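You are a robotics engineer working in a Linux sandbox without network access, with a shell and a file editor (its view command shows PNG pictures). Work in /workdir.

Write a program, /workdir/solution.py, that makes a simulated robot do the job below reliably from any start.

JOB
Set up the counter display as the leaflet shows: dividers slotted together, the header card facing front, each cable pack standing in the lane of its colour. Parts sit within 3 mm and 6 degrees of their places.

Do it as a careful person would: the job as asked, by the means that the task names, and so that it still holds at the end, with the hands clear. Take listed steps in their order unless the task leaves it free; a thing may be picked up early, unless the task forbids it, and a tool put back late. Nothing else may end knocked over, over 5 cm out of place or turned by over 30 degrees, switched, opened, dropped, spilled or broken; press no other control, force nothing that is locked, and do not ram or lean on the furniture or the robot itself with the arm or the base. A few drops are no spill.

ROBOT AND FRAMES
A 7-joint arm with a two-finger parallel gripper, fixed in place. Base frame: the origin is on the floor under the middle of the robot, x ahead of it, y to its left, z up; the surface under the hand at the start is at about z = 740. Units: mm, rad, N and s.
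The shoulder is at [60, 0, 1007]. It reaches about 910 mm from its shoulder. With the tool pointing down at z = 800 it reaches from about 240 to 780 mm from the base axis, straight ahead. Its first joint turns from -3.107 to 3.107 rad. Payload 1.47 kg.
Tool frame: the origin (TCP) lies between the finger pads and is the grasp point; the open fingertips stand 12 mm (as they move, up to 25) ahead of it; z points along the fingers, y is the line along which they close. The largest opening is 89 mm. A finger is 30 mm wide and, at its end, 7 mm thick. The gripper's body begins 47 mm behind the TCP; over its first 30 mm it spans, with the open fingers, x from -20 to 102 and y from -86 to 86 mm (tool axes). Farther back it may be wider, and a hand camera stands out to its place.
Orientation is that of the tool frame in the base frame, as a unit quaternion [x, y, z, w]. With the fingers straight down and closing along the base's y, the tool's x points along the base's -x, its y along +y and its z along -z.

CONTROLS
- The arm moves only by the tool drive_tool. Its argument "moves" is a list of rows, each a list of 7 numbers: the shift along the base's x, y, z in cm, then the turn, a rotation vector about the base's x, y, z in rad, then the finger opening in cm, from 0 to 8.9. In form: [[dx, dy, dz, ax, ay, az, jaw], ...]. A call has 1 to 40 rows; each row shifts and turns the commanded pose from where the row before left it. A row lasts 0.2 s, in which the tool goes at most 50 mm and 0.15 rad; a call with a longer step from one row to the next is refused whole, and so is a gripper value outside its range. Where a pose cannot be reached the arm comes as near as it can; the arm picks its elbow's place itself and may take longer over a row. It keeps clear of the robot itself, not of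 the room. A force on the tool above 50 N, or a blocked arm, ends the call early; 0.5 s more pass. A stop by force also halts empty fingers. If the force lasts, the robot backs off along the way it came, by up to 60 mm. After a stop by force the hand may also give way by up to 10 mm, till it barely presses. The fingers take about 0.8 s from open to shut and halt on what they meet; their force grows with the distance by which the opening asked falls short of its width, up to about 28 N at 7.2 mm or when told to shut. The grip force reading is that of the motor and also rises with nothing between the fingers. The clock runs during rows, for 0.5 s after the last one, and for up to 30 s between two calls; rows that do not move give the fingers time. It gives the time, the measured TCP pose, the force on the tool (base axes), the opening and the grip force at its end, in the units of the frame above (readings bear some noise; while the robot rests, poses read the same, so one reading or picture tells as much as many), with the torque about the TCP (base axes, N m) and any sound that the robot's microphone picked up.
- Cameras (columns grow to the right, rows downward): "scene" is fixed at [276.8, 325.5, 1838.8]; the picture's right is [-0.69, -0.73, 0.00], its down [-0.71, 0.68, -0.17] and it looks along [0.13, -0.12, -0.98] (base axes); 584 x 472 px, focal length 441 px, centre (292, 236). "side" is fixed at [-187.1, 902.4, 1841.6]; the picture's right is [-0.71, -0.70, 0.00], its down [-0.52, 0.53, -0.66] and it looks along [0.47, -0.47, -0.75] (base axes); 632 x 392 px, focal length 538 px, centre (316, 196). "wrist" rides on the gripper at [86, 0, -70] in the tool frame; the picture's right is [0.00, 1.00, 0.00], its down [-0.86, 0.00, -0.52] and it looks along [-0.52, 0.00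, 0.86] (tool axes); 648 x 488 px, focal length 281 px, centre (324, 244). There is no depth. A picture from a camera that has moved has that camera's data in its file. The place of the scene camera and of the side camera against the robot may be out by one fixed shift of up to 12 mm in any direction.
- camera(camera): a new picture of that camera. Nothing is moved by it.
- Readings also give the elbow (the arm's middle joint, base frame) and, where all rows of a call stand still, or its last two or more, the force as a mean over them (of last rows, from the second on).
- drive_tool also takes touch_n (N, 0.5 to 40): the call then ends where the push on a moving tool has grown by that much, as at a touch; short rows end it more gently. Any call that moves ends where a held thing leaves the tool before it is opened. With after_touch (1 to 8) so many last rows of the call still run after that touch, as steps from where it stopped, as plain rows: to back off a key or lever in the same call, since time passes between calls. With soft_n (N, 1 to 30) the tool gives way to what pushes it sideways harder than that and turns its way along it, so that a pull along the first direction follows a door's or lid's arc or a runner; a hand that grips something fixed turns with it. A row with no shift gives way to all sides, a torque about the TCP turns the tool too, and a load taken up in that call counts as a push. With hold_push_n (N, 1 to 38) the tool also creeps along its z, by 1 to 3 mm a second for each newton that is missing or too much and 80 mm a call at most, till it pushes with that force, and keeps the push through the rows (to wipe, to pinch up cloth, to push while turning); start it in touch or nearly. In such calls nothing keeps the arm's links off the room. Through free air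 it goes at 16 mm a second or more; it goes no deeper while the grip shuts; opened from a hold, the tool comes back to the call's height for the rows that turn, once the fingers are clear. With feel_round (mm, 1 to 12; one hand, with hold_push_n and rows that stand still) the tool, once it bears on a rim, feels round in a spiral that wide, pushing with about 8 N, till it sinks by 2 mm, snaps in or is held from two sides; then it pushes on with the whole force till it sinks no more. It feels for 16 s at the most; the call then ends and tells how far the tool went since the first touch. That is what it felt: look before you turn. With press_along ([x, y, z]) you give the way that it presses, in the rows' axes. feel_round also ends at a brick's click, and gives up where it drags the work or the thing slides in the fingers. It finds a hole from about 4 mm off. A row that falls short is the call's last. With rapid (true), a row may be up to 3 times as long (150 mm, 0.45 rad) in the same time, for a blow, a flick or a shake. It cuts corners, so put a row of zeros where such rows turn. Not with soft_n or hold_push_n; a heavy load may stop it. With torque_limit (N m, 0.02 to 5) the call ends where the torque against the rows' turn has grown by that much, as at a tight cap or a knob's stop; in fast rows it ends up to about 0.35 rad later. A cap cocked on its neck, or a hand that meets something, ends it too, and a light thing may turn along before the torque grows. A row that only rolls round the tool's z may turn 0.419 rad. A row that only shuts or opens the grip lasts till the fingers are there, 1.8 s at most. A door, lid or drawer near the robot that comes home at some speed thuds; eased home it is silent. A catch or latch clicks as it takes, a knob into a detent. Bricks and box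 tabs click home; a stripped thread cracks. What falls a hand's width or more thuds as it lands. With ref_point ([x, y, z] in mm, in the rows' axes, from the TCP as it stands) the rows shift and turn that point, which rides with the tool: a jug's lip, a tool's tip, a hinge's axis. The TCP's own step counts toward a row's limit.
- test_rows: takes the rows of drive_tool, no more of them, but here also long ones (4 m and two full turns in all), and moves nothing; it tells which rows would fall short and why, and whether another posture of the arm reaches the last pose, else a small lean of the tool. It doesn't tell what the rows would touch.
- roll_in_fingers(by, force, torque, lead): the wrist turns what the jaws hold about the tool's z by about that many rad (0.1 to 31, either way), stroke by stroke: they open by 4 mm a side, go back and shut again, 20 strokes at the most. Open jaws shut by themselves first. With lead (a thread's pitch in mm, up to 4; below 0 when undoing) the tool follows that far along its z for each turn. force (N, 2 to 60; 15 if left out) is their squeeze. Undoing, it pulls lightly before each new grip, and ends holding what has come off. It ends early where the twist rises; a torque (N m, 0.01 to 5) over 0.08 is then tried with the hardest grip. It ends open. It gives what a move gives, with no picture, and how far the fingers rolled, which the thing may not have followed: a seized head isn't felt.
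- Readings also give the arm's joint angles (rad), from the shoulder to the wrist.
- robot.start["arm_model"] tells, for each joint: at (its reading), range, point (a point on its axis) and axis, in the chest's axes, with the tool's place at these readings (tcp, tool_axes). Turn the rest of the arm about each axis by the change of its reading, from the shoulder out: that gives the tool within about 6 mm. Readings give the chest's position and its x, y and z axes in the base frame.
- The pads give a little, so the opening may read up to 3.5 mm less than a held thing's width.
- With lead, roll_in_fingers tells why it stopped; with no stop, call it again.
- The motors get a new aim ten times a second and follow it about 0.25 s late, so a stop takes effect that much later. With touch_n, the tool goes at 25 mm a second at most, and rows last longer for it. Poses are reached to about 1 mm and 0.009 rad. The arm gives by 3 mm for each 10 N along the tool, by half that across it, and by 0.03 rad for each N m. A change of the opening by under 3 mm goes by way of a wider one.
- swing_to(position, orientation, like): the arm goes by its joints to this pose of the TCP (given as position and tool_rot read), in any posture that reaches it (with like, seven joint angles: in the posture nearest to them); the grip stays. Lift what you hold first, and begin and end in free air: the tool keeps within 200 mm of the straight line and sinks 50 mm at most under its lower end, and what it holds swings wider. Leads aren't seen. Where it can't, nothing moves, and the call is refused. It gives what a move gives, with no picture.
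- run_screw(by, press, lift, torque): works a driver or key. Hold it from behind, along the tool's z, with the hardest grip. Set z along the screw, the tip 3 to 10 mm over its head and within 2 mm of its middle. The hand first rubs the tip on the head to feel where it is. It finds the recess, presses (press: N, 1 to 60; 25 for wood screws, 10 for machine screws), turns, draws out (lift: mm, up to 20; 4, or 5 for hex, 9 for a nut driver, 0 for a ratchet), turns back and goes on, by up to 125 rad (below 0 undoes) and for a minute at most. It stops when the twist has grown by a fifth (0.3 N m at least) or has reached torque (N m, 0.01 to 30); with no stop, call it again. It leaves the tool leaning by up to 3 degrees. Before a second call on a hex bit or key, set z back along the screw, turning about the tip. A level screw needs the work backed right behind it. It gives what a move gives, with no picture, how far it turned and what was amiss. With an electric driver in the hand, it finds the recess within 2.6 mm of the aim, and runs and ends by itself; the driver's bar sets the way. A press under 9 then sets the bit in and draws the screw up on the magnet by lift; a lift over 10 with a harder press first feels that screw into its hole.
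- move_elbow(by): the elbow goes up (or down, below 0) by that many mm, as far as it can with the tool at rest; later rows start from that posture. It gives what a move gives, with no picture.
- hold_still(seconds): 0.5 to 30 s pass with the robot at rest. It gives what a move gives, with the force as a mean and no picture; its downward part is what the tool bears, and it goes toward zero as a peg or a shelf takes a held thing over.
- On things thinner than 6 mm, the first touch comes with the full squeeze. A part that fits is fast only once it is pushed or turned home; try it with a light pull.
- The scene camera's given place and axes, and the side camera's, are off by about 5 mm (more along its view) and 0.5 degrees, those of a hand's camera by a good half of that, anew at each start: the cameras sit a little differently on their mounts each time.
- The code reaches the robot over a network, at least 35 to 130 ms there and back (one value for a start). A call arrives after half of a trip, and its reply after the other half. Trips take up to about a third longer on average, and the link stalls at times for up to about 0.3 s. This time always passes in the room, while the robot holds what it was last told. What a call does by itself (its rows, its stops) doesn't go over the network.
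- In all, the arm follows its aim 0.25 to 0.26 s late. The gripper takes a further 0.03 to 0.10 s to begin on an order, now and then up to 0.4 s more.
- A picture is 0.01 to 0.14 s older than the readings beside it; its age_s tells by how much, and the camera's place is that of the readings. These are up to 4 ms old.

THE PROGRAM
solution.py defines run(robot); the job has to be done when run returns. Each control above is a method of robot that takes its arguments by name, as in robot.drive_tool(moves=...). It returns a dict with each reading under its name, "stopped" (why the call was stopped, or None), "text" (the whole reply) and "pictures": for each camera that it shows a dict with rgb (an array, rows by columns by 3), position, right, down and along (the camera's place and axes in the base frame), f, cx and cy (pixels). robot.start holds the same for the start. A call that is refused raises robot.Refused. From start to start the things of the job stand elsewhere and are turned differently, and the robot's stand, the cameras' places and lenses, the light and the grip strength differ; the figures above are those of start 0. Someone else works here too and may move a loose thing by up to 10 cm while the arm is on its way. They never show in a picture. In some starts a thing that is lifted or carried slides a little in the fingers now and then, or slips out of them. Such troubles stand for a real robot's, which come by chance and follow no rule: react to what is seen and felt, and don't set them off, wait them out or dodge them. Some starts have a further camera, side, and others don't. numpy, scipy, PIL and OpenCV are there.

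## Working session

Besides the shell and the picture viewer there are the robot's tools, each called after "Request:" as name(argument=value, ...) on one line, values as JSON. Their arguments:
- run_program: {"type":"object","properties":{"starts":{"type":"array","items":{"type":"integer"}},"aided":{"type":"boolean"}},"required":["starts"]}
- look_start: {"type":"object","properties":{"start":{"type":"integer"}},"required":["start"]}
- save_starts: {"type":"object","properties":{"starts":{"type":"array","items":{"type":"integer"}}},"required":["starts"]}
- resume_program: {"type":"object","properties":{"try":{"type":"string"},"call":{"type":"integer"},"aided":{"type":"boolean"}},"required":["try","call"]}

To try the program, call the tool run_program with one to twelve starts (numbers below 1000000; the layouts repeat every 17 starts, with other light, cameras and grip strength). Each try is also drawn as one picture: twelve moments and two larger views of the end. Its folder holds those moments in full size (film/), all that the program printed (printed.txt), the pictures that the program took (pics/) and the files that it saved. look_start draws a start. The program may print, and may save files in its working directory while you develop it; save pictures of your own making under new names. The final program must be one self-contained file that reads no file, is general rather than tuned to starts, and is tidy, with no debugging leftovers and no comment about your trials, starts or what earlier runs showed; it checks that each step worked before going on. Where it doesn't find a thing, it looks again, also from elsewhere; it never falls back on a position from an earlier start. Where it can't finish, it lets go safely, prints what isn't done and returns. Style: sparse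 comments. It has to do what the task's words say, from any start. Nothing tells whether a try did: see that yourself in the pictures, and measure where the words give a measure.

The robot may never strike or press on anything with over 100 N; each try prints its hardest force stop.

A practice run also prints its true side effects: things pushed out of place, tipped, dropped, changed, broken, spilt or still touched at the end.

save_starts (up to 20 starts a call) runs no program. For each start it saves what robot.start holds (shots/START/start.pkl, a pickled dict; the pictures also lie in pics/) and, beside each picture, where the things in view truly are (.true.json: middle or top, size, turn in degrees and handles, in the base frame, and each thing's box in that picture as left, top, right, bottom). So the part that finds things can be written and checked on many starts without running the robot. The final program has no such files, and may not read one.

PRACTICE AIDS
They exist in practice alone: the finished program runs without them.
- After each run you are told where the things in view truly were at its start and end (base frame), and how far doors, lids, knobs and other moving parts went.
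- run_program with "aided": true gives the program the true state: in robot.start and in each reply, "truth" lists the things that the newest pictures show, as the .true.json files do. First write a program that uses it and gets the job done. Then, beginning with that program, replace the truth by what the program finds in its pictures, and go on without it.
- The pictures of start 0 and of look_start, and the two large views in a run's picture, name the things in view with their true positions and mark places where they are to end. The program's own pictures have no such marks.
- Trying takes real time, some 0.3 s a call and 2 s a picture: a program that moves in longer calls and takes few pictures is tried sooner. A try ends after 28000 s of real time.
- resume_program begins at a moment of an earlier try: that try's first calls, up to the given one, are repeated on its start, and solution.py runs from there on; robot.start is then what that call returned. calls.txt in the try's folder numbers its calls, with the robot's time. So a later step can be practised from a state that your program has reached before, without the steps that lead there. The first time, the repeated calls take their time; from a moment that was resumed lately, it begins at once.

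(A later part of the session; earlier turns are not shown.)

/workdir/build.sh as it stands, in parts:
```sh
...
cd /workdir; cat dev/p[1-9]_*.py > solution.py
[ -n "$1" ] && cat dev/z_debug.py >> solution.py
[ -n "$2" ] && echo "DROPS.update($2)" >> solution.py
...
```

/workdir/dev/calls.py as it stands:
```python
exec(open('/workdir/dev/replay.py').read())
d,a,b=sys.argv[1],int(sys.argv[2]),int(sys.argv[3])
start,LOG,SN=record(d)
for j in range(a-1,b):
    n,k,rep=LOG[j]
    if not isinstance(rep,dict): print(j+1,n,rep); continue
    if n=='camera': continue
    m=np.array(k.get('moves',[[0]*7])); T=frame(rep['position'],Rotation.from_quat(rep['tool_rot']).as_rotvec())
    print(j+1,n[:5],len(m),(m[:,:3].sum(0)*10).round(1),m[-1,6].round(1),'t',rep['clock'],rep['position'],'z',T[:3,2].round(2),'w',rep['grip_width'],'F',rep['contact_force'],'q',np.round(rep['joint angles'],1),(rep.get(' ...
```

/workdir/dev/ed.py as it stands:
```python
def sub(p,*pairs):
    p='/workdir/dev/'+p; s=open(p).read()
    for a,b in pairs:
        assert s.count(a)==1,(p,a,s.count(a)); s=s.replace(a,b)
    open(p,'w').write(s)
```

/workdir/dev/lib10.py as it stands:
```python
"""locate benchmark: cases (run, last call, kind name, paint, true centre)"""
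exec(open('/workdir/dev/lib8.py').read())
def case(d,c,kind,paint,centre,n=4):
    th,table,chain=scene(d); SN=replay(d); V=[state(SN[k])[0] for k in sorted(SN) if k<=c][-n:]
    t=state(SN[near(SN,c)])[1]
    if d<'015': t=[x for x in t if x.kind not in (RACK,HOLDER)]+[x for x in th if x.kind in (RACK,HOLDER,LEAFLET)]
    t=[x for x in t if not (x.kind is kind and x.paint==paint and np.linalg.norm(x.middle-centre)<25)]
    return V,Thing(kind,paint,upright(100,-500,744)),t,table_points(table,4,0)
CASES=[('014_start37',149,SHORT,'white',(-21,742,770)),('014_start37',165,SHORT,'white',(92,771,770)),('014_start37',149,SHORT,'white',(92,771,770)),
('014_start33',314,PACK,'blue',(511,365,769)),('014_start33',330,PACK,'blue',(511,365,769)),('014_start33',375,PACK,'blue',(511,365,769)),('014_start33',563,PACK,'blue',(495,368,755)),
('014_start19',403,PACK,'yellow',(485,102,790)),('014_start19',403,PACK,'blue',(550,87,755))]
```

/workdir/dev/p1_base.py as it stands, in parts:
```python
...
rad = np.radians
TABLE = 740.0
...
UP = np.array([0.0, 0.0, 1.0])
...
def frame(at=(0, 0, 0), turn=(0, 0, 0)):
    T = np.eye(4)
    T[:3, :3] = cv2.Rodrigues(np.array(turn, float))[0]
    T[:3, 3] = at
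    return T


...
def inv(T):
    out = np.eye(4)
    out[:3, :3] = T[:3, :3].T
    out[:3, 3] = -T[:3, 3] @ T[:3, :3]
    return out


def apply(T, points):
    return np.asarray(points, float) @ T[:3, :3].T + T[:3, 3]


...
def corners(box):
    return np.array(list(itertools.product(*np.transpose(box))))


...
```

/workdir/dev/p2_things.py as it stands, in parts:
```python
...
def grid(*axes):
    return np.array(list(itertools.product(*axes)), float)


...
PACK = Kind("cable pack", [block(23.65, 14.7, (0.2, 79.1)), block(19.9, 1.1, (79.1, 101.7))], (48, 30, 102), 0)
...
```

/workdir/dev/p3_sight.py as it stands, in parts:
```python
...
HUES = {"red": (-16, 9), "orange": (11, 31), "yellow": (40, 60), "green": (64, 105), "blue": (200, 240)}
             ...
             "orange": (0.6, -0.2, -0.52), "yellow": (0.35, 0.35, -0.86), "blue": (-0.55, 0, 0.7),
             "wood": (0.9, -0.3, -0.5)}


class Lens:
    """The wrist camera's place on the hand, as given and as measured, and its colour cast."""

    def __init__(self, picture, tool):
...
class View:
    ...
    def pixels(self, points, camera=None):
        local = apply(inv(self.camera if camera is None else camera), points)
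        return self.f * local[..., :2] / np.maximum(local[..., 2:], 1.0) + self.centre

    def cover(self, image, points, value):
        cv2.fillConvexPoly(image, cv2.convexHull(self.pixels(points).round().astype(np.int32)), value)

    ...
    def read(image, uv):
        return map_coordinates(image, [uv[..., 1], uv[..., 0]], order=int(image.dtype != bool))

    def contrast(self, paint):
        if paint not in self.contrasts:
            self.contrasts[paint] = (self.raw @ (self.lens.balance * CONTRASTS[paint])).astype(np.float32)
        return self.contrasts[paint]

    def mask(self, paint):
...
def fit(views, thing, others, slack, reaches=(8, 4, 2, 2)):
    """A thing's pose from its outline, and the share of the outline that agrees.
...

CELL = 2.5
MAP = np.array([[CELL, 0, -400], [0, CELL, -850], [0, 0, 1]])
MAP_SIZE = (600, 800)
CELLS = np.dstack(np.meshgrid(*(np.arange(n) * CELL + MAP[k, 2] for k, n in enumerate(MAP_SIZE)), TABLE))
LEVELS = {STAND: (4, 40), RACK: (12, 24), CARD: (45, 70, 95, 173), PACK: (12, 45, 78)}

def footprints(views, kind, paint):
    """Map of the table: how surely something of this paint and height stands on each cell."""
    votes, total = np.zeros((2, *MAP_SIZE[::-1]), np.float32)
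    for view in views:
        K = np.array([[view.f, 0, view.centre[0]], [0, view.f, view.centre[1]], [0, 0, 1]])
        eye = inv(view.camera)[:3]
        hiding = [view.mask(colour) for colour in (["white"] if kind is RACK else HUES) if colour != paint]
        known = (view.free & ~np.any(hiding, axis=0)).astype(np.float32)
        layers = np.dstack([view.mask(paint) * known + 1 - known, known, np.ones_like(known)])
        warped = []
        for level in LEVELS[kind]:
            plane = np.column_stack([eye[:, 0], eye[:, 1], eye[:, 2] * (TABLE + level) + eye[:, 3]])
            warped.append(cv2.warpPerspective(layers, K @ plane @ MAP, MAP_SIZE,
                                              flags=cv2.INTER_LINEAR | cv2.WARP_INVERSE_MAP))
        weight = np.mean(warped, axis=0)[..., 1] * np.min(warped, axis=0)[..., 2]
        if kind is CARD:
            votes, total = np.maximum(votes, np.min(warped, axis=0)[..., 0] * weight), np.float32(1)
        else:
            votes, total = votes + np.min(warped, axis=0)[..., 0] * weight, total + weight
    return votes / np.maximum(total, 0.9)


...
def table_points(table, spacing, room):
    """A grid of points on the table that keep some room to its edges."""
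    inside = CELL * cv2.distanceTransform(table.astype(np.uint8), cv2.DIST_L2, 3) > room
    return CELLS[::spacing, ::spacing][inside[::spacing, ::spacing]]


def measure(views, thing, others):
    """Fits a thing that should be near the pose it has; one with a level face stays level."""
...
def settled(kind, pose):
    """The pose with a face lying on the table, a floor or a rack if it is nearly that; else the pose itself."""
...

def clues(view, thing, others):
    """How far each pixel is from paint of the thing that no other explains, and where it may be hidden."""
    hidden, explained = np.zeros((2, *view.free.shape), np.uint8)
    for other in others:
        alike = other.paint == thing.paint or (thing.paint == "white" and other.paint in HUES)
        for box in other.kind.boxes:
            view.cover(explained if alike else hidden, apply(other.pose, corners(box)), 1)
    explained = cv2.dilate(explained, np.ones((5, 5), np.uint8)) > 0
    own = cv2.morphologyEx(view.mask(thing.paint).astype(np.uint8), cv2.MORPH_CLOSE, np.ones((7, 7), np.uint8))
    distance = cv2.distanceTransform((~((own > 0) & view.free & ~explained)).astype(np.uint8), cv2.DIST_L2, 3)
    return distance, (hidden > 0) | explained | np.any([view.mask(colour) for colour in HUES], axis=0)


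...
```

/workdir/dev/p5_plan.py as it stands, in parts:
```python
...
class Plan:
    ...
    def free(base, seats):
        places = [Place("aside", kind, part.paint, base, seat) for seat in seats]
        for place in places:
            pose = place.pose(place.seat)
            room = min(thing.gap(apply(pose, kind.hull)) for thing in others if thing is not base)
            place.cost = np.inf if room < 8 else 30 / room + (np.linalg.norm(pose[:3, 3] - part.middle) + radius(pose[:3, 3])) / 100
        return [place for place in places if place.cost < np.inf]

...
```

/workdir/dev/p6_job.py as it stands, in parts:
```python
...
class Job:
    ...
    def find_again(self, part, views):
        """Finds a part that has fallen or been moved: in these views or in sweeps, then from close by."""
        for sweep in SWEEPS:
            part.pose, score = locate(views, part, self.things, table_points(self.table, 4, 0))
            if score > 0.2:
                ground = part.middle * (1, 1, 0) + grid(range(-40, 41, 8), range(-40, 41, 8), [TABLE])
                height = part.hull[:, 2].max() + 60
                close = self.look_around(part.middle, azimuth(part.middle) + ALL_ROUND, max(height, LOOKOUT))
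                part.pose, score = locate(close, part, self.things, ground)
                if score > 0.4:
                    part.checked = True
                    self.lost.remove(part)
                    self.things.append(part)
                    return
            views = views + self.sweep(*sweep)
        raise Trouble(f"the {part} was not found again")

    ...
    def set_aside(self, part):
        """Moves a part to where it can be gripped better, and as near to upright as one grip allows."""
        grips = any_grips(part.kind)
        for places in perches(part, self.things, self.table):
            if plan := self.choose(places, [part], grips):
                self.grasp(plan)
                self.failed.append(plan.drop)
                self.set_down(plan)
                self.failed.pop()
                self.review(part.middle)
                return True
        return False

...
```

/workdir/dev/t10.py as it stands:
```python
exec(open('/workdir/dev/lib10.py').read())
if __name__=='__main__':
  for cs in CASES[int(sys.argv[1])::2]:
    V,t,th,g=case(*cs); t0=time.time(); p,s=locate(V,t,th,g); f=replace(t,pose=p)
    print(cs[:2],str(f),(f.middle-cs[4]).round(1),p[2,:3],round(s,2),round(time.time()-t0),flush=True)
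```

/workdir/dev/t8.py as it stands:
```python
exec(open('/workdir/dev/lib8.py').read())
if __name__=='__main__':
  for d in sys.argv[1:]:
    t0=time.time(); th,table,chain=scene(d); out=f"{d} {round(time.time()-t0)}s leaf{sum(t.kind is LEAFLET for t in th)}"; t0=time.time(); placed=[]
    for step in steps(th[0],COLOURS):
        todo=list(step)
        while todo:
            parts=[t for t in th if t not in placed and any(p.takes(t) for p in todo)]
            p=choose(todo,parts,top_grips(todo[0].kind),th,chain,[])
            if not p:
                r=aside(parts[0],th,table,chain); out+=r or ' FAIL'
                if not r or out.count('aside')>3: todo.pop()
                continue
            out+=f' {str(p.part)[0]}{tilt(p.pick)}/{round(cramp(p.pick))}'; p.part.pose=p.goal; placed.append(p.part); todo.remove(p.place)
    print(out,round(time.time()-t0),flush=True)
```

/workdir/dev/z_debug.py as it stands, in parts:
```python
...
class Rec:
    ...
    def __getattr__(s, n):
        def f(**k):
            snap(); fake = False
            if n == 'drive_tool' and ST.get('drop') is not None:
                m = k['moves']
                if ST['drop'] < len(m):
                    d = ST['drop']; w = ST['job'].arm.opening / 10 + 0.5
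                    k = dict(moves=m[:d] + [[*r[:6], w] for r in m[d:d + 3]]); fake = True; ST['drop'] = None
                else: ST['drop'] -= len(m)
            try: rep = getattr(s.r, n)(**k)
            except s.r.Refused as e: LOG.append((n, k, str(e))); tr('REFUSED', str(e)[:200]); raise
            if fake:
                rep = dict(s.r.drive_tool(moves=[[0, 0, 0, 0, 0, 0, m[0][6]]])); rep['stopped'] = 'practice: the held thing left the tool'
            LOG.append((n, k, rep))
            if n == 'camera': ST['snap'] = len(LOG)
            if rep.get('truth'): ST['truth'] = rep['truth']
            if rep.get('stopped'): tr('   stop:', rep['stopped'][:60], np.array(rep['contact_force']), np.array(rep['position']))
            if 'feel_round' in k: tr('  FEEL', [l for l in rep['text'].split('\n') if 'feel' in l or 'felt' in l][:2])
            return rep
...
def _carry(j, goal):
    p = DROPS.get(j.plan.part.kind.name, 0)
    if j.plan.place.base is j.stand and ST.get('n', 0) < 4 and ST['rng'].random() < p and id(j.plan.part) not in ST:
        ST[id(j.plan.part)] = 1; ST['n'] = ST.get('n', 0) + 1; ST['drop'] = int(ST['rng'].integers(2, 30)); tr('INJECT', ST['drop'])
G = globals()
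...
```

View /tmp/a.png

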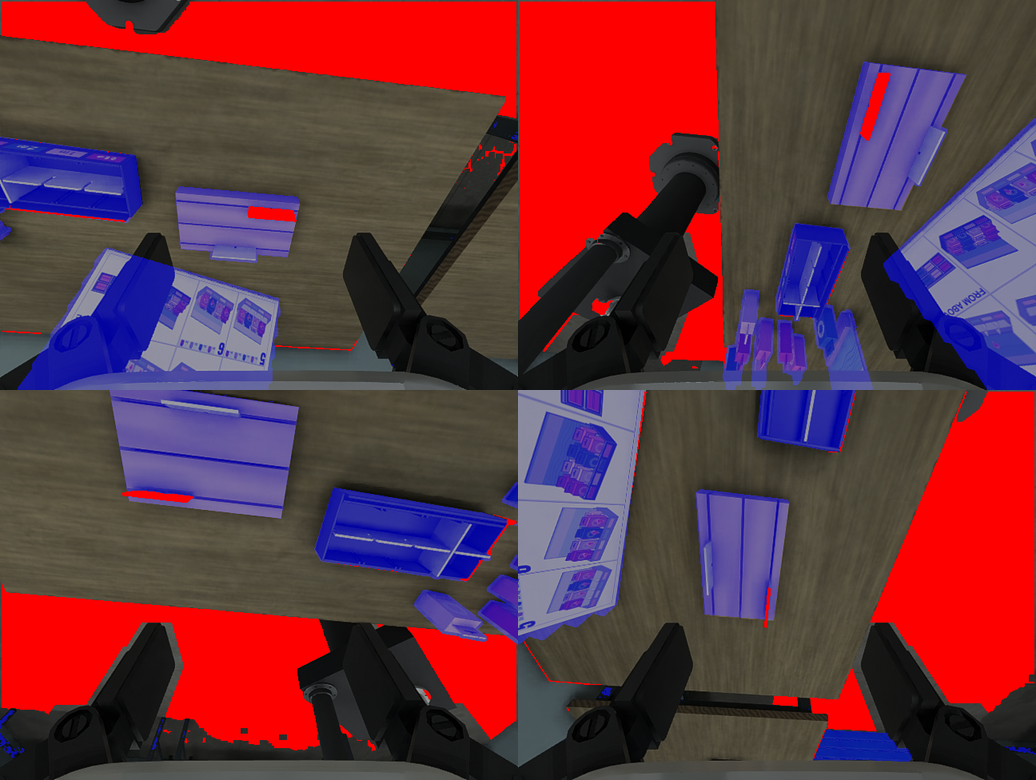

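```bash
cd /workdir && python - <<'EOF'
exec(open('dev/ed.py').read())
s=open('dev/p3_sight.py').read()
a=s.index('def clues(')
s=s[:a]+'''def clues(view, thing, others, table):
    """How far each pixel is from paint of the thing that nothing else explains, and where it may be hidden."""
    hidden, explained = np.zeros((2, *view.free.shape), np.uint8)
    for other in others:
        alike = other.paint == thing.paint or (thing.paint == "white" and other.paint in HUES)
        for box in other.kind.boxes:
            view.cover(explained if alike else hidden, apply(other.pose, corners(box)), 1)
    explained = cv2.dilate(explained, np.ones((5, 5), np.uint8)) > 0
    if thing.paint == "white":
        inland = cv2.erode(table.astype(np.uint8), np.ones((7, 7), np.uint8))
        explained |= cv2.warpPerspective(inland, view.of_map(0), view.free.shape[::-1]) == 0
    own = cv2.morphologyEx(view.mask(thing.paint).astype(np.uint8), cv2.MORPH_CLOSE, np.ones((7, 7), np.uint8))
    distance = cv2.distanceTransform((~((own > 0) & view.free & ~explained)).astype(np.uint8), cv2.DIST_L2, 3)
    return distance, (hidden > 0) | explained | np.any([view.mask(colour) for colour in HUES], axis=0)


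def locate(views, thing, others, table, within=np.inf):
    """Finds a part in any attitude, within some distance of where it was; gives its pose and how sure that is."""
    kind, chance = thing.kind, np.random.default_rng(0)
    seen = [(view, *clues(view, thing, others, table)) for view in views]
    probes = kind.points[chance.choice(len(kind.points), 60, replace=False)] - kind.pivot[:3, 3]

    def support(points, blur):
        total = count = 0
        for view, distance, hidden in seen:
            uv = np.clip(view.pixels(points), 0, np.array(hidden.shape[::-1]) - 1).round().astype(int)
            at = uv[..., 1], uv[..., 0]
            total = total + view.free[at] * np.maximum(1 - distance[at] / blur, hidden[at] - 1.0)
            count = count + view.free[at]
        return total / np.maximum(count, 2.5)

    def anneal(middles):
        turns = Rotation.from_quat(chance.normal(size=(len(middles), 4)))
        for spread in np.geomspace(1, 0.05, 16):
            points = middles[:, None] + probes @ turns.as_matrix().transpose(0, 2, 1)
            lift = np.maximum(TABLE - points[..., 2].min(1), 0)[:, None] * UP
            best = np.resize(np.argsort(-support(points + lift[:, None], 1.5 + 10 * spread).mean(1))[:25], 300)
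            noise = spread * chance.normal(size=(2, 300, 3)) * chance.random((300, 1))
            noise[:, :25] = 0
            middles = (middles + lift)[best] + 12 * noise[0]
            turns = Rotation.from_rotvec(20 / kind.size[0] * noise[1]) * turns[best]
        return frame(middles[0], turns[0].as_rotvec()) @ inv(kind.pivot)

    def judged(pose):
        pose, share = fit(views, replace(thing, pose=pose), others, (6, 6, 6, 0.2, 0.2, 0.2), (10, 6, 3, 2, 2))
        return np.sqrt(share * max(support(apply(pose @ kind.pivot, probes), 2).mean(), 0)), pose

    def turned(pose, *turn):
        return pose @ kind.pivot @ frame(turn=turn) @ inv(kind.pivot)

    ground = table_points(table, 3, 0)
    ground = ground[np.linalg.norm((ground - thing.middle)[:, :2], axis=1) < within]
    voxels = (ground[:, None] + np.arange(2, 130, 9)[:, None] * UP).reshape(-1, 3)
    votes, found = support(voxels, 4), [judged(thing.pose)]
    for _ in range(5):
        likely = np.flatnonzero(votes >= 0.6 * votes.max(initial=1e-3))
        if len(likely):
            found.append(judged(anneal(voxels[chance.choice(likely, 2500)])))
            middle = (found[-1][1] @ kind.pivot)[:3, 3]
            votes[np.linalg.norm(voxels - middle, axis=1) < kind.size[0] / 2 + 30] *= 0.7
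    lengthwise = UP if kind is PACK else np.array([1.0, 0, 0])
    for turns in ([(0, np.pi / 2, 0), (0, np.pi, 0)], np.outer(rad(range(30, 181, 30)), lengthwise)):
        pose = max(found, key=lambda result: result[0])[1]
        found += [judged(turned(pose, *turn)) for turn in turns]
    score, pose = max(found, key=lambda result: result[0])
    if kind.marks is not None:
        ways = pose, turned(pose, 0, np.pi, 0)
        clear = [view for view in views if all(view.read(view.free, view.pixels(apply(T, kind.marks))).all() for T in ways)]
        pose = min(ways, key=lambda T: sum(
            view.read(view.contrast(thing.paint), view.pixels(apply(T, kind.marks))).sum() for view in clear))
    return measure(views, replace(thing, pose=settled(kind, pose)), others)[0], score


'''
open('dev/p3_sight.py','w').write(s)
sub('p3_sight.py',
('''        K = np.array([[view.f, 0, view.centre[0]], [0, view.f, view.centre[1]], [0, 0, 1]])
        eye = inv(view.camera)[:3]
''',''),
('''        warped = []
        for level in LEVELS[kind]:
            plane = np.column_stack([eye[:, 0], eye[:, 1], eye[:, 2] * (TABLE + level) + eye[:, 3]])
            warped.append(cv2.warpPerspective(layers, K @ plane @ MAP, MAP_SIZE,
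                                              flags=cv2.INTER_LINEAR | cv2.WARP_INVERSE_MAP))
''','''        warped = [cv2.warpPerspective(layers, np.linalg.inv(view.of_map(level)), MAP_SIZE) for level in LEVELS[kind]]
'''),
('''    def cover(self, image, points, value):''','''    def of_map(self, level):
        """The homography from the map, at some height above the table, to the picture."""
        K = np.array([[self.f, 0, self.centre[0]], [0, self.f, self.centre[1]], [0, 0, 1]])
        return K @ (inv(self.camera) @ frame((0, 0, TABLE + level)))[:3, [0, 1, 3]] @ MAP

    def cover(self, image, points, value):'''),
('''CELL = 2.5
MAP = np.array([[CELL, 0, -400], [0, CELL, -850], [0, 0, 1]])
MAP_SIZE = (600, 800)
CELLS = np.dstack(np.meshgrid(*(np.arange(n) * CELL + MAP[k, 2] for k, n in enumerate(MAP_SIZE)), TABLE))
''',''),
('''             "wood": (0.9, -0.3, -0.5)}
''','''             "wood": (0.9, -0.3, -0.5)}
CELL = 2.5
MAP = np.array([[CELL, 0, -400], [0, CELL, -850], [0, 0, 1]])
MAP_SIZE = (600, 800)
CELLS = np.dstack(np.meshgrid(*(np.arange(n) * CELL + MAP[k, 2] for k, n in enumerate(MAP_SIZE)), TABLE))
'''))
sub('p6_job.py',
('''self.things, table_points(self.table, 4, 0))''','''self.things, self.table)'''),
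('''                ground = part.middle * (1, 1, 0) + grid(range(-40, 41, 8), range(-40, 41, 8), [TABLE])
''',''),
('''locate(close, part, self.things, ground)''','''locate(close, part, self.things, self.table, 50)'''))
sub('lib10.py',("table_points(table,4,0)","table"))
EOF
(python dev/t10.py 0 > /tmp/o0 2>&1 &  python dev/t10.py 1 > /tmp/o1 2>&1; wait); cat /tmp/o0 /tmp/o1
```

```text
('014_start37', 149) short divider [-0.3  0.1  0. ] [-0.   -0.02  1.  ] 0.77 6
('014_start37', 149) short divider [-0.5  0.4  0.1] [-0.   -0.01  1.  ] 0.77 7
('014_start33', 330) blue cable pack [-0.4 -0.6  0.3] [-0.01 -0.96  0.29] 0.91 7
('014_start33', 563) blue cable pack [ 0.4 -0.1  0.8] [0. 1. 0.] 0.94 8
('014_start19', 403) blue cable pack [-0.3 -0.1  0.3] [-0.  1.  0.] 0.63 6
('014_start37', 165) short divider [-0.7 -0.  -0.8] [0.   0.02 1.  ] 0.74 6
('014_start33', 314) blue cable pack [-0.6 -0.4  0.9] [-0.04 -0.95  0.3 ] 0.88 7
('014_start33', 375) blue cable pack [-0.  -0.4  0.3] [ 0.02 -0.96  0.29] 0.85 7
('014_start19', 403) yellow cable pack [-0.1  0.1 -0.1] [-0.76 -0.02  0.65] 0.86 6
```

```bash
cd /workdir && python - <<'EOF'
exec(open('dev/ed.py').read())
sub('z_debug.py',
('''            if n == 'drive_tool' and ST.get('drop') is not None:
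''','''            if n == 'swing_to' and ST.get('drop') is not None:
                a = ST['job'].arm; way = np.array(k['position']) - a.pose[:3, 3]; c = max(int(np.linalg.norm(way) / 22), 1)
                if ST['drop'] < c: n_, k = 'drive_tool', dict(moves=[[*map(float, way / c / 10), 0, 0, 0, a.jaw / 10]] * c); return getattr(s, n_)(**k)
                ST['drop'] -= c
            if n == 'drive_tool' and ST.get('drop') is not None:
'''),
("integers(2, 30)","integers(3, 22)"))
EOF
./build.sh d "{'cable pack':.3,'short divider':.3,'long divider':.3}"
```

```text
1586 solution.py
```

Request:
run_program(starts=[40,52,55,56,58,59,62,63,64,65], aided=true)

```text
start 40: the program ran to its end; ended at 8006 s after 4713 calls; force stops 0; side effects: none; picture: runs/015_start40/film.png
truly, at the start (base frame, mm): display stand middle [314.0, 501.0, 769.0], turned -27.0 degrees; long divider middle [163.0, 771.0, 770.0], turned -45.0 degrees; short divider middle [85.0, 778.0, 770.0], turned -45.0 degrees; short divider middle [170.0, 693.0, 770.0], turned -45.0 degrees; short divider middle [198.0, 806.0, 770.0], turned -45.0 degrees; header card middle [622.0, 409.0, 831.0], turned -45.0 degrees; red cable pack middle [431.0, 346.0, 791.0], turned -55.0 degrees; red cable pack middle [510.0, 278.0, 791.0], turned -29.0 degrees; yellow cable pack middle [293.0, 339.0, 791.0], turned -39.0 degrees; yellow cable pack middle [583.0, 239.0, 791.0], turned -38.0 degrees; blue cable pack middle [575.0, 148.0, 791.0], turned -133.0 degrees; blue cable pack middle [525.0, 415.0, 791.0], turned -72.0 degrees; orange cable pack middle [595.0, 308.0, 791.0], turned -40.0 degrees; orange cable pack middle [422.0, 251.0, 791.0], turned -26.0 degrees
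truly, at the end (base frame, mm): display stand middle [314.0, 501.0, 769.0], turned -27.0 degrees; long divider middle [189.0, 739.0, 863.0], turned 45.0 degrees; short divider middle [85.0, 778.0, 770.0], turned -45.0 degrees; short divider middle [170.0, 693.0, 770.0], turned -45.0 degrees; short divider middle [198.0, 806.0, 770.0], turned -45.0 degrees; header card middle [622.0, 409.0, 831.0], turned -45.0 degrees; red cable pack middle [431.0, 346.0, 791.0], turned -55.0 degrees; red cable pack middle [510.0, 278.0, 791.0], turned -29.0 degrees; yellow cable pack middle [293.0, 339.0, 791.0], turned -39.0 degrees; yellow cable pack middle [583.0, 239.0, 791.0], turned -38.0 degrees; blue cable pack middle [575.0, 148.0, 791.0], turned -133.0 degrees; blue cable pack middle [525.0, 415.0, 791.0], turned -72.0 degrees; orange cable pack middle [595.0, 308.0, 791.0], turned -40.0 degrees; orange cable pack middle [422.0, 251.0, 791.0], turned -26.0 degrees; leaflet middle [373.0, 918.0, 873.0], turned -30.0 degrees
Trying again: the part slipped out.
Trying again: moving the parts did not help.
Trying again: moving the parts did not help.
Trying again: the part slipped out.
Trying again: moving the parts did not help.
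Trying again: moving the parts did not help.
Trying again: moving the parts did not help.
Trying again: the long divider does not go in.
Trying again: the long divider does not go in.
Trying again: moving the parts did not help.
Stopped: a step would not work.
Not done: long divider; short divider at 0 mm; short divider at -60 mm; short divider at 60 mm; header card; red pack, back row; yellow pack, back row; blue pack, back row; orange pack, back row; red pack, front row; yellow pack, front row; blue pack, front row; orange pack, front row.

start 52: the program ran to its end; ended at 1326 s after 766 calls; force stops 0; side effects: none; picture: runs/015_start52/film.png
truly, at the start (base frame, mm): display stand middle [416.0, 181.0, 769.0], turned -112.0 degrees; long divider middle [510.0, 480.0, 770.0], turned -90.0 degrees; short divider middle [460.0, 540.0, 770.0], turned -90.0 degrees; short divider middle [460.0, 420.0, 770.0], turned -90.0 degrees; short divider middle [560.0, 480.0, 770.0], turned -90.0 degrees; header card middle [579.0, -100.0, 831.0], turned -90.0 degrees; red cable pack middle [499.0, -78.0, 791.0], turned -85.0 degrees; red cable pack middle [345.0, -191.0, 791.0], turned -87.0 degrees; yellow cable pack middle [384.0, -15.0, 791.0], turned -63.0 degrees; yellow cable pack middle [397.0, -254.0, 791.0], turned -93.0 degrees; blue cable pack middle [290.0, -105.0, 791.0], turned -98.0 degrees; blue cable pack middle [481.0, -2.0, 791.0], turned -75.0 degrees; orange cable pack middle [505.0, -146.0, 791.0], turned -130.0 degrees; orange cable pack middle [292.0, -34.0, 791.0], turned -95.0 degrees
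truly, at the end (base frame, mm): display stand middle [417.0, 180.0, 769.0], turned -112.0 degrees; long divider middle [413.0, 181.0, 770.0], turned -112.0 degrees; short divider middle [390.0, 125.0, 770.0], turned 158.0 degrees; short divider middle [413.0, 181.0, 770.0], turned 158.0 degrees; short divider middle [435.0, 236.0, 770.0], turned 158.0 degrees; header card middle [457.0, 163.0, 831.0], turned -112.0 degrees; red cable pack middle [426.0, 273.0, 795.0], turned 68.0 degrees; red cable pack middle [466.0, 256.0, 795.0], turned -115.0 degrees; yellow cable pack middle [402.0, 216.0, 795.0], turned -114.0 degrees; yellow cable pack middle [444.0, 200.0, 795.0], turned -115.0 degrees; blue cable pack middle [422.0, 145.0, 795.0], turned 66.0 degrees; blue cable pack middle [382.0, 162.0, 795.0], turned 67.0 degrees; orange cable pack middle [399.0, 90.0, 795.0], turned 68.0 degrees; orange cable pack middle [358.0, 105.0, 795.0], turned 70.0 degrees
Trying again: the part slipped out.
Trying again: the part slipped out.
Trying again: the part slipped out.
The display is set up.

start 55: the program ran to its end; ended at 1074 s after 599 calls; force stops 0; side effects: none; picture: runs/015_start55/film.png
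truly, at the start (base frame, mm): display stand middle [308.0, 522.0, 769.0], turned -151.0 degrees; long divider middle [127.0, 735.0, 770.0], turned -45.0 degrees; short divider middle [50.0, 742.0, 770.0], turned -45.0 degrees; short divider middle [134.0, 658.0, 770.0], turned -45.0 degrees; short divider middle [163.0, 771.0, 770.0], turned -45.0 degrees; header card middle [586.0, 374.0, 831.0], turned -45.0 degrees; red cable pack middle [425.0, 342.0, 791.0], turned 52.0 degrees; red cable pack middle [431.0, 168.0, 791.0], turned -47.0 degrees; yellow cable pack middle [369.0, 294.0, 791.0], turned -4.0 degrees; yellow cable pack middle [581.0, 162.0, 791.0], turned -12.0 degrees; blue cable pack middle [489.0, 80.0, 791.0], turned 103.0 degrees; blue cable pack middle [454.0, 432.0, 791.0], turned 170.0 degrees; orange cable pack middle [550.0, 287.0, 791.0], turned -57.0 degrees; orange cable pack middle [301.0, 231.0, 791.0], turned -41.0 degrees
truly, at the end (base frame, mm): display stand middle [309.0, 521.0, 769.0], turned -151.0 degrees; long divider middle [307.0, 525.0, 770.0], turned -151.0 degrees; short divider middle [306.0, 524.0, 770.0], turned -61.0 degrees; short divider middle [359.0, 553.0, 770.0], turned -61.0 degrees; short divider middle [254.0, 496.0, 770.0], turned -61.0 degrees; header card middle [330.0, 482.0, 831.0], turned -151.0 degrees; red cable pack middle [396.0, 550.0, 795.0], turned 33.0 degrees; red cable pack middle [374.0, 588.0, 795.0], turned 27.0 degrees; yellow cable pack middle [322.0, 559.0, 795.0], turned -150.0 degrees; yellow cable pack middle [344.0, 521.0, 795.0], turned -151.0 degrees; blue cable pack middle [270.0, 530.0, 795.0], turned 30.0 degrees; blue cable pack middle [292.0, 490.0, 795.0], turned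 31.0 degrees; orange cable pack middle [240.0, 462.0, 795.0], turned -148.0 degrees; orange cable pack middle [218.0, 501.0, 795.0], turned 32.0 degrees; leaflet middle [490.0, 823.0, 873.0], turned -54.0 degrees
Trying again: the part slipped out.
Trying again: the part slipped out.
The display is set up.

start 56: the program ran to its end; ended at 836 s after 513 calls; force stops 0; side effects: none; picture: runs/015_start56/film.png
truly, at the start (base frame, mm): display stand middle [343.0, 486.0, 769.0], turned 58.0 degrees; long divider middle [127.0, 735.0, 770.0], turned -45.0 degrees; short divider middle [50.0, 742.0, 770.0], turned -45.0 degrees; short divider middle [134.0, 658.0, 770.0], turned -45.0 degrees; short divider middle [163.0, 771.0, 770.0], turned -45.0 degrees; header card middle [586.0, 374.0, 831.0], turned -45.0 degrees; red cable pack middle [471.0, 298.0, 791.0], turned -25.0 degrees; red cable pack middle [389.0, 196.0, 791.0], turned -29.0 degrees; yellow cable pack middle [370.0, 310.0, 791.0], turned -71.0 degrees; yellow cable pack middle [611.0, 204.0, 791.0], turned -61.0 degrees; blue cable pack middle [548.0, 142.0, 791.0], turned 153.0 degrees; blue cable pack middle [431.0, 401.0, 791.0], turned -66.0 degrees; orange cable pack middle [561.0, 286.0, 791.0], turned -19.0 degrees; orange cable pack middle [262.0, 281.0, 791.0], turned -46.0 degrees
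truly, at the end (base frame, mm): display stand middle [342.0, 487.0, 769.0], turned 58.0 degrees; long divider middle [346.0, 485.0, 770.0], turned -122.0 degrees; short divider middle [378.0, 536.0, 770.0], turned 148.0 degrees; short divider middle [314.0, 585.0, 741.0], turned -121.0 degrees; short divider middle [314.0, 434.0, 770.0], turned -32.0 degrees; header card middle [586.0, 374.0, 831.0], turned -45.0 degrees; red cable pack middle [471.0, 298.0, 791.0], turned -25.0 degrees; red cable pack middle [389.0, 196.0, 791.0], turned -29.0 degrees; yellow cable pack middle [370.0, 310.0, 791.0], turned -71.0 degrees; yellow cable pack middle [611.0, 204.0, 791.0], turned -61.0 degrees; blue cable pack middle [548.0, 142.0, 791.0], turned 153.0 degrees; blue cable pack middle [431.0, 401.0, 791.0], turned -66.0 degrees; orange cable pack middle [561.0, 286.0, 791.0], turned -19.0 degrees; orange cable pack middle [262.0, 281.0, 791.0], turned -46.0 degrees
Trying again: the part slipped out.
Trying again: the part slipped out.
Trying again: the hand cannot get at the short divider.
Trying again: the hand cannot get at the short divider.
Trying again: the hand cannot get at the short divider.
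Trying again: the hand cannot get at the short divider.
Trying again: the hand cannot get at the short divider.
Trying again: the hand cannot get at the short divider.
Trying again: the hand cannot get at the short divider.
Trying again: the hand cannot get at the short divider.
Stopped: a step would not work.
Not done: short divider at 0 mm; header card; red pack, back row; yellow pack, back row; blue pack, back row; orange pack, back row; red pack, front row; yellow pack, front row; blue pack, front row; orange pack, front row.

start 58: the program ran to its end; ended at 1631 s after 947 calls; force stops 0; side effects: none; picture: runs/015_start58/film.png
truly, at the start (base frame, mm): display stand middle [452.0, 158.0, 769.0], turned -65.0 degrees; long divider middle [510.0, 430.0, 770.0], turned -90.0 degrees; short divider middle [460.0, 490.0, 770.0], turned -90.0 degrees; short divider middle [460.0, 370.0, 770.0], turned -90.0 degrees; short divider middle [560.0, 430.0, 770.0], turned -90.0 degrees; header card middle [579.0, -150.0, 831.0], turned -90.0 degrees; red cable pack middle [520.0, -164.0, 791.0], turned -105.0 degrees; red cable pack middle [318.0, -162.0, 791.0], turned -97.0 degrees; yellow cable pack middle [379.0, -75.0, 791.0], turned -11.0 degrees; yellow cable pack middle [530.0, -304.0, 791.0], turned -76.0 degrees; blue cable pack middle [304.0, -289.0, 791.0], turned 36.0 degrees; blue cable pack middle [516.0, -67.0, 791.0], turned -80.0 degrees; orange cable pack middle [430.0, -197.0, 791.0], turned -39.0 degrees; orange cable pack middle [289.0, -80.0, 791.0], turned -85.0 degrees
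truly, at the end (base frame, mm): display stand middle [452.0, 159.0, 769.0], turned -65.0 degrees; long divider middle [448.0, 158.0, 770.0], turned 115.0 degrees; short divider middle [448.0, 158.0, 770.0], turned -155.0 degrees; short divider middle [474.0, 103.0, 770.0], turned -155.0 degrees; short divider middle [423.0, 212.0, 770.0], turned -154.0 degrees; header card middle [491.0, 179.0, 831.0], turned -64.0 degrees; red cable pack middle [389.0, 229.0, 795.0], turned 112.0 degrees; red cable pack middle [429.0, 248.0, 795.0], turned 113.0 degrees; yellow cable pack middle [455.0, 193.0, 795.0], turned 113.0 degrees; yellow cable pack middle [415.0, 176.0, 795.0], turned -63.0 degrees; blue cable pack middle [443.0, 122.0, 795.0], turned -66.0 degrees; blue cable pack middle [481.0, 139.0, 795.0], turned -65.0 degrees; orange cable pack middle [508.0, 86.0, 795.0], turned -64.0 degrees; orange cable pack middle [467.0, 67.0, 795.0], turned 116.0 degrees; leaflet middle [799.0, 280.0, 873.0], turned -76.0 degrees
Trying again: the part slipped out.
Trying again: the part slipped out.
Trying again: the part slipped out.
Trying again: the part slipped out.
Trying again: the part slipped out.
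Trying again: the part slipped out.
The display is set up.

start 59: the program ran to its end; ended at 1203 s after 683 calls; force stops 0; side effects: none; picture: runs/015_start59/film.png
truly, at the start (base frame, mm): display stand middle [412.0, 135.0, 769.0], turned 168.0 degrees; long divider middle [510.0, 430.0, 770.0], turned -90.0 degrees; short divider middle [460.0, 490.0, 770.0], turned -90.0 degrees; short divider middle [460.0, 370.0, 770.0], turned -90.0 degrees; short divider middle [560.0, 430.0, 770.0], turned -90.0 degrees; header card middle [579.0, -150.0, 831.0], turned -90.0 degrees; red cable pack middle [394.0, -106.0, 791.0], turned -63.0 degrees; red cable pack middle [334.0, -184.0, 791.0], turned -118.0 degrees; yellow cable pack middle [325.0, 14.0, 791.0], turned -71.0 degrees; yellow cable pack middle [452.0, -226.0, 791.0], turned -58.0 degrees; blue cable pack middle [396.0, -311.0, 791.0], turned 76.0 degrees; blue cable pack middle [432.0, -30.0, 791.0], turned -128.0 degrees; orange cable pack middle [506.0, -104.0, 791.0], turned -85.0 degrees; orange cable pack middle [298.0, -52.0, 791.0], turned 171.0 degrees; leaflet middle [766.0, 279.0, 873.0], turned -92.0 degrees
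truly, at the end (base frame, mm): display stand middle [413.0, 135.0, 769.0], turned 168.0 degrees; long divider middle [414.0, 139.0, 770.0], turned 168.0 degrees; short divider middle [355.0, 151.0, 770.0], turned -102.0 degrees; short divider middle [413.0, 139.0, 770.0], turned -102.0 degrees; short divider middle [472.0, 127.0, 770.0], turned -102.0 degrees; header card middle [405.0, 92.0, 831.0], turned 168.0 degrees; red cable pack middle [506.0, 143.0, 795.0], turned 165.0 degrees; red cable pack middle [497.0, 100.0, 795.0], turned -15.0 degrees; yellow cable pack middle [448.0, 155.0, 795.0], turned -11.0 degrees; yellow cable pack middle [439.0, 112.0, 795.0], turned 169.0 degrees; blue cable pack middle [388.0, 165.0, 795.0], turned -12.0 degrees; blue cable pack middle [380.0, 123.0, 795.0], turned 167.0 degrees; orange cable pack middle [321.0, 136.0, 795.0], turned 171.0 degrees; orange cable pack middle [330.0, 178.0, 795.0], turned -9.0 degrees; leaflet middle [766.0, 279.0, 873.0], turned -92.0 degrees
Trying again: the part slipped out.
Trying again: the part slipped out.
Trying again: the part slipped out.
Trying again: the part slipped out.
The display is set up.

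start 62: the program ran to its end; ended at 10269 s after 6191 calls; force stops 0; side effects: none; picture: runs/015_start62/film.png
truly, at the start (base frame, mm): display stand middle [542.0, 288.0, 769.0], turned -118.0 degrees; long divider middle [610.0, 580.0, 770.0], turned -90.0 degrees; short divider middle [560.0, 640.0, 770.0], turned -90.0 degrees; short divider middle [560.0, 520.0, 770.0], turned -90.0 degrees; short divider middle [660.0, 580.0, 770.0], turned -90.0 degrees; header card middle [679.0, 0.0, 831.0], turned -90.0 degrees; red cable pack middle [554.0, 36.0, 791.0], turned -101.0 degrees; red cable pack middle [483.0, -54.0, 791.0], turned -83.0 degrees; yellow cable pack middle [472.0, 103.0, 791.0], turned -77.0 degrees; yellow cable pack middle [554.0, -109.0, 791.0], turned -96.0 degrees; blue cable pack middle [456.0, -122.0, 791.0], turned -73.0 degrees; blue cable pack middle [558.0, 98.0, 791.0], turned 6.0 degrees; orange cable pack middle [620.0, 38.0, 791.0], turned -85.0 degrees; orange cable pack middle [497.0, 21.0, 791.0], turned -76.0 degrees
truly, at the end (base frame, mm): display stand middle [542.0, 288.0, 769.0], turned -118.0 degrees; long divider middle [613.0, 493.0, 863.0], turned 0.0 degrees; short divider middle [560.0, 640.0, 770.0], turned -90.0 degrees; short divider middle [560.0, 520.0, 770.0], turned -90.0 degrees; short divider middle [660.0, 580.0, 770.0], turned -90.0 degrees; header card middle [679.0, 0.0, 831.0], turned -90.0 degrees; red cable pack middle [554.0, 36.0, 791.0], turned -101.0 degrees; red cable pack middle [483.0, -54.0, 791.0], turned -83.0 degrees; yellow cable pack middle [472.0, 103.0, 791.0], turned -77.0 degrees; yellow cable pack middle [554.0, -109.0, 791.0], turned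 -96.0 degrees; blue cable pack middle [456.0, -122.0, 791.0], turned -73.0 degrees; blue cable pack middle [558.0, 98.0, 791.0], turned 6.0 degrees; orange cable pack middle [620.0, 38.0, 791.0], turned -85.0 degrees; orange cable pack middle [497.0, 21.0, 791.0], turned -76.0 degrees; leaflet middle [923.0, 373.0, 873.0], turned -90.0 degrees
Trying again: the part slipped out.
Trying again: moving the parts did not help.
Trying again: moving the parts did not help.
Trying again: moving the parts did not help.
Trying again: moving the parts did not help.
Trying again: moving the parts did not help.
Trying again: moving the parts did not help.
Trying again: moving the parts did not help.
Trying again: moving the parts did not help.
Trying again: moving the parts did not help.
Stopped: a step would not work.
Not done: long divider; short divider at 0 mm; short divider at -60 mm; short divider at 60 mm; header card; red pack, back row; yellow pack, back row; blue pack, back row; orange pack, back row; red pack, front row; yellow pack, front row; blue pack, front row; orange pack, front row.

start 63: the program ran to its end; ended at 692 s after 379 calls; force stops 0; side effects: none; picture: runs/015_start63/film.png
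truly, at the start (base frame, mm): display stand middle [219.0, 534.0, 769.0], turned -143.0 degrees; long divider middle [127.0, 735.0, 770.0], turned -45.0 degrees; short divider middle [50.0, 742.0, 770.0], turned -45.0 degrees; short divider middle [134.0, 658.0, 770.0], turned -45.0 degrees; short divider middle [163.0, 771.0, 770.0], turned -45.0 degrees; header card middle [586.0, 374.0, 831.0], turned -45.0 degrees; red cable pack middle [330.0, 272.0, 791.0], turned -24.0 degrees; red cable pack middle [432.0, 275.0, 791.0], turned -40.0 degrees; yellow cable pack middle [353.0, 424.0, 791.0], turned -23.0 degrees; yellow cable pack middle [546.0, 118.0, 791.0], turned -47.0 degrees; blue cable pack middle [455.0, 119.0, 791.0], turned -31.0 degrees; blue cable pack middle [417.0, 357.0, 791.0], turned -28.0 degrees; orange cable pack middle [539.0, 254.0, 791.0], turned -18.0 degrees; orange cable pack middle [365.0, 194.0, 791.0], turned -50.0 degrees
truly, at the end (base frame, mm): display stand middle [219.0, 534.0, 769.0], turned -143.0 degrees; long divider middle [158.0, 687.0, 786.0], turned -65.0 degrees; short divider middle [50.0, 742.0, 770.0], turned -45.0 degrees; short divider middle [135.0, 658.0, 770.0], turned -45.0 degrees; short divider middle [163.0, 771.0, 770.0], turned -45.0 degrees; header card middle [586.0, 374.0, 831.0], turned -45.0 degrees; red cable pack middle [330.0, 272.0, 791.0], turned -24.0 degrees; red cable pack middle [432.0, 275.0, 791.0], turned -40.0 degrees; yellow cable pack middle [353.0, 424.0, 791.0], turned -23.0 degrees; yellow cable pack middle [546.0, 118.0, 791.0], turned -47.0 degrees; blue cable pack middle [455.0, 119.0, 791.0], turned -31.0 degrees; blue cable pack middle [417.0, 357.0, 791.0], turned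 -28.0 degrees; orange cable pack middle [539.0, 254.0, 791.0], turned -18.0 degrees; orange cable pack middle [365.0, 194.0, 791.0], turned -50.0 degrees; leaflet middle [425.0, 791.0, 873.0], turned -32.0 degrees
Trying again: the part slipped out.
Trying again: the hand met something on its way to the long divider.
Trying again: the hand met something on its way to the long divider.
Trying again: the hand met something on its way to the long divider.
Trying again: the hand met something on its way to the long divider.
Trying again: the hand met something on its way to the long divider.
Trying again: the hand met something on its way to the long divider.
Trying again: the hand met something on its way to the long divider.
Trying again: the hand met something on its way to the long divider.
Trying again: the hand met something on its way to the long divider.
Stopped: a step would not work.
Not done: long divider; short divider at 0 mm; short divider at -60 mm; short divider at 60 mm; header card; red pack, back row; yellow pack, back row; blue pack, back row; orange pack, back row; red pack, front row; yellow pack, front row; blue pack, front row; orange pack, front row.

start 64: the program ran to its end; ended at 927 s after 557 calls; force stops 0; side effects: none; picture: runs/015_start64/film.png
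truly, at the start (base frame, mm): display stand middle [432.0, 202.0, 769.0], turned 68.0 degrees; long divider middle [510.0, 480.0, 770.0], turned -90.0 degrees; short divider middle [460.0, 540.0, 770.0], turned -90.0 degrees; short divider middle [460.0, 420.0, 770.0], turned -90.0 degrees; short divider middle [560.0, 480.0, 770.0], turned -90.0 degrees; header card middle [579.0, -100.0, 831.0], turned -90.0 degrees; red cable pack middle [433.0, -97.0, 791.0], turned -110.0 degrees; red cable pack middle [344.0, -124.0, 791.0], turned -97.0 degrees; yellow cable pack middle [385.0, 1.0, 791.0], turned -89.0 degrees; yellow cable pack middle [504.0, -265.0, 791.0], turned -59.0 degrees; blue cable pack middle [327.0, -224.0, 791.0], turned -50.0 degrees; blue cable pack middle [445.0, 10.0, 791.0], turned 21.0 degrees; orange cable pack middle [518.0, -126.0, 791.0], turned -95.0 degrees; orange cable pack middle [290.0, -53.0, 791.0], turned -75.0 degrees; leaflet middle [790.0, 353.0, 873.0], turned -100.0 degrees
truly, at the end (base frame, mm): display stand middle [432.0, 203.0, 769.0], turned 68.0 degrees; long divider middle [436.0, 202.0, 770.0], turned -112.0 degrees; short divider middle [413.0, 146.0, 770.0], turned 159.0 degrees; short divider middle [436.0, 201.0, 770.0], turned 159.0 degrees; short divider middle [458.0, 258.0, 770.0], turned 159.0 degrees; header card middle [391.0, 219.0, 831.0], turned 68.0 degrees; red cable pack middle [383.0, 125.0, 795.0], turned 69.0 degrees; red cable pack middle [425.0, 110.0, 795.0], turned -113.0 degrees; yellow cable pack middle [445.0, 165.0, 795.0], turned 70.0 degrees; yellow cable pack middle [405.0, 183.0, 795.0], turned 69.0 degrees; blue cable pack middle [427.0, 238.0, 795.0], turned 68.0 degrees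; blue cable pack middle [467.0, 222.0, 795.0], turned -112.0 degrees; orange cable pack middle [450.0, 294.0, 795.0], turned 68.0 degrees; orange cable pack middle [490.0, 277.0, 795.0], turned -110.0 degrees; leaflet middle [790.0, 353.0, 873.0], turned -100.0 degrees
Trying again: the part slipped out.
The display is set up.

start 65: the program ran to its end; ended at 1111 s after 648 calls; force stops 0; side effects: none; picture: runs/015_start65/film.png
truly, at the start (base frame, mm): display stand middle [485.0, 250.0, 769.0], turned -86.0 degrees; long divider middle [510.0, 530.0, 770.0], turned -90.0 degrees; short divider middle [460.0, 590.0, 770.0], turned -90.0 degrees; short divider middle [460.0, 470.0, 770.0], turned -90.0 degrees; short divider middle [560.0, 530.0, 770.0], turned -90.0 degrees; header card middle [579.0, -50.0, 831.0], turned -90.0 degrees; red cable pack middle [527.0, 15.0, 791.0], turned -101.0 degrees; red cable pack middle [380.0, -75.0, 791.0], turned -75.0 degrees; yellow cable pack middle [335.0, 42.0, 791.0], turned -121.0 degrees; yellow cable pack middle [404.0, -187.0, 791.0], turned -58.0 degrees; blue cable pack middle [293.0, -158.0, 791.0], turned -56.0 degrees; blue cable pack middle [443.0, 67.0, 791.0], turned -161.0 degrees; orange cable pack middle [451.0, -95.0, 791.0], turned -93.0 degrees; orange cable pack middle [316.0, -30.0, 791.0], turned -87.0 degrees
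truly, at the end (base frame, mm): display stand middle [488.0, 250.0, 769.0], turned -86.0 degrees; long divider middle [484.0, 249.0, 770.0], turned -86.0 degrees; short divider middle [489.0, 190.0, 770.0], turned -176.0 degrees; short divider middle [484.0, 249.0, 770.0], turned -176.0 degrees; short divider middle [480.0, 310.0, 770.0], turned -176.0 degrees; header card middle [533.0, 254.0, 831.0], turned -86.0 degrees; red cable pack middle [498.0, 340.0, 795.0], turned -88.0 degrees; red cable pack middle [456.0, 337.0, 795.0], turned 93.0 degrees; yellow cable pack middle [459.0, 278.0, 795.0], turned 94.0 degrees; yellow cable pack middle [504.0, 281.0, 795.0], turned -87.0 degrees; blue cable pack middle [509.0, 221.0, 795.0], turned 94.0 degrees; blue cable pack middle [464.0, 219.0, 795.0], turned 94.0 degrees; orange cable pack middle [512.0, 161.0, 795.0], turned -86.0 degrees; orange cable pack middle [469.0, 159.0, 795.0], turned 94.0 degrees; leaflet middle [779.0, 442.0, 873.0], turned -96.0 degrees
Trying again: the part slipped out.
Trying again: the part slipped out.
Trying again: the part slipped out.
The display is set up.
```

```bash
cd /workdir; cp -r dev dev_015; for s in 40 62; do echo == $s; grep -E "PLAN|PRINT|LOCATE|REVIEW|left the|CATCH|FEEL|REFUSED|INJECT|seated" runs/015_start$s/trace.txt | cut -c1-170 | head -24; done
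```

```text
== 40
46 PLAN long divider long divider [163. 770. 770.] tilts 30 30 w 3 to [312. 498. 770.] [0. 0. 1.]
58    stop: the held thing left the tool; the commanded pose is now the  [-0.4 -0.7  0.8] [288.4 599.9 879.5]
58 PRINT Trying again: the part slipped out.
59    stop: stopped in row 1: the held thing left the tool; the commande [-0.7  0.2  0.6] [288.4 599.8 879.2]
59   seated [ 69.2 -80.2  81.5   0.1   2.6  -4.8] w 0.00
77 LOCATE long divider 4 0.94 [316.1 630.  756.8] up [ 12. -99.   2.] TRUE [-0.1 -0.  -0.8] 91
93 LOCATE long divider 4 0.93 [316.1 629.7 755.4] up [ 12. -99.   1.] TRUE [-0.1  0.3  0.6] 91
93 REVIEW long divider [316.1 629.7 755.4] up [ 12. -99.   1.] TRUE [-0.1  0.3  0.6] 91
93 NOPLAN long divider 1 long divider
93 NOPLAN long divider 1 aside
93 PLAN aside long divider [316. 630. 755.] tilts 7 90 w 52 to [223. 712. 864.] [1. 0. 0.]
129   FEEL []
129   seated [-0.1  1.6  3.7  0.6 -0.2  0.1] w 52.00
147 REVIEW long divider [217.1 711.1 862.1] up [100.   3.  -0.] TRUE [-0.1 -0.1  0.9] 90
147 NOPLAN long divider 1 long divider
147 NOPLAN long divider 1 aside
147 PLAN aside long divider [217. 711. 862.] tilts 45 45 w 3 to [223. 712. 864.] [1. 0. 0.]
183   FEEL []
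207   FEEL []
231   FEEL []
255   FEEL []
276   seated [-1.2 -1.4 -0.4  0.  -0.3 -0.1] w 2.70
294 REVIEW long divider [223.9 709.1 862.6] up [100.  -0.   0.] TRUE [ 0.1 -0.1  0.4] 90
294 NOPLAN long divider 1 long divider
== 62
45 PLAN long divider long divider [610. 579. 770.] tilts 35 35 w 3 to [539. 289. 770.] [-0. -0.  1.]
52 INJECT 13
57    stop: practice: the held thing left the tool [0.1 0.1 0.1] [593.1 423.4 877.2]
57 PRINT Trying again: the part slipped out.
58   seated [149.9  18.2  81.1   1.1  -2.3  19. ] w 0.00
76 LOCATE long divider 4 0.88 [624.1 453.2 794. ] up [-3. 95. 32.] TRUE [-0.1 -0.2 -1. ] 72
92 LOCATE long divider 4 0.89 [624.3 453.3 793.1] up [  3. -94.  33.] TRUE [-0.3 -0.3 -0.1] 72
92 REVIEW long divider [624.3 453.3 793.1] up [  3. -94.  33.] TRUE [-0.3 -0.3 -0.1] 72
92 NOPLAN long divider 1 long divider
92 NOPLAN long divider 1 aside
92 PLAN aside long divider [624. 453. 793.] tilts 19 90 w 52 to [661. 497. 864.] [1. 0. 0.]
126   FEEL []
126   seated [ 0.4 -1.3 -1.4  0.6 -0.4 -1.2] w 52.00
144 REVIEW long divider [657.2 494.8 863.6] up [100.   3.  -0.] TRUE [-0.2  0.2 -0.6] 90
144 NOPLAN long divider 1 long divider
144 NOPLAN long divider 1 aside
144 PLAN aside long divider [657. 495. 864.] tilts 45 45 w 3 to [611. 497. 864.] [1. 0. 0.]
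177   FEEL []
202   FEEL []
226   seated [ 0.2 -0.4  0.9 -0.   0.   0. ] w 2.90
244 REVIEW long divider [610.3 496.9 862.8] up [100.  -0.  -0.] TRUE [-0.3  0.1  0.2] 90
244 NOPLAN long divider 1 long divider
244 NOPLAN long divider 1 aside
244 PLAN aside long divider [610. 497. 863.] tilts 45 45 w 3 to [611. 497. 864.] [1. 0. 0.]
```

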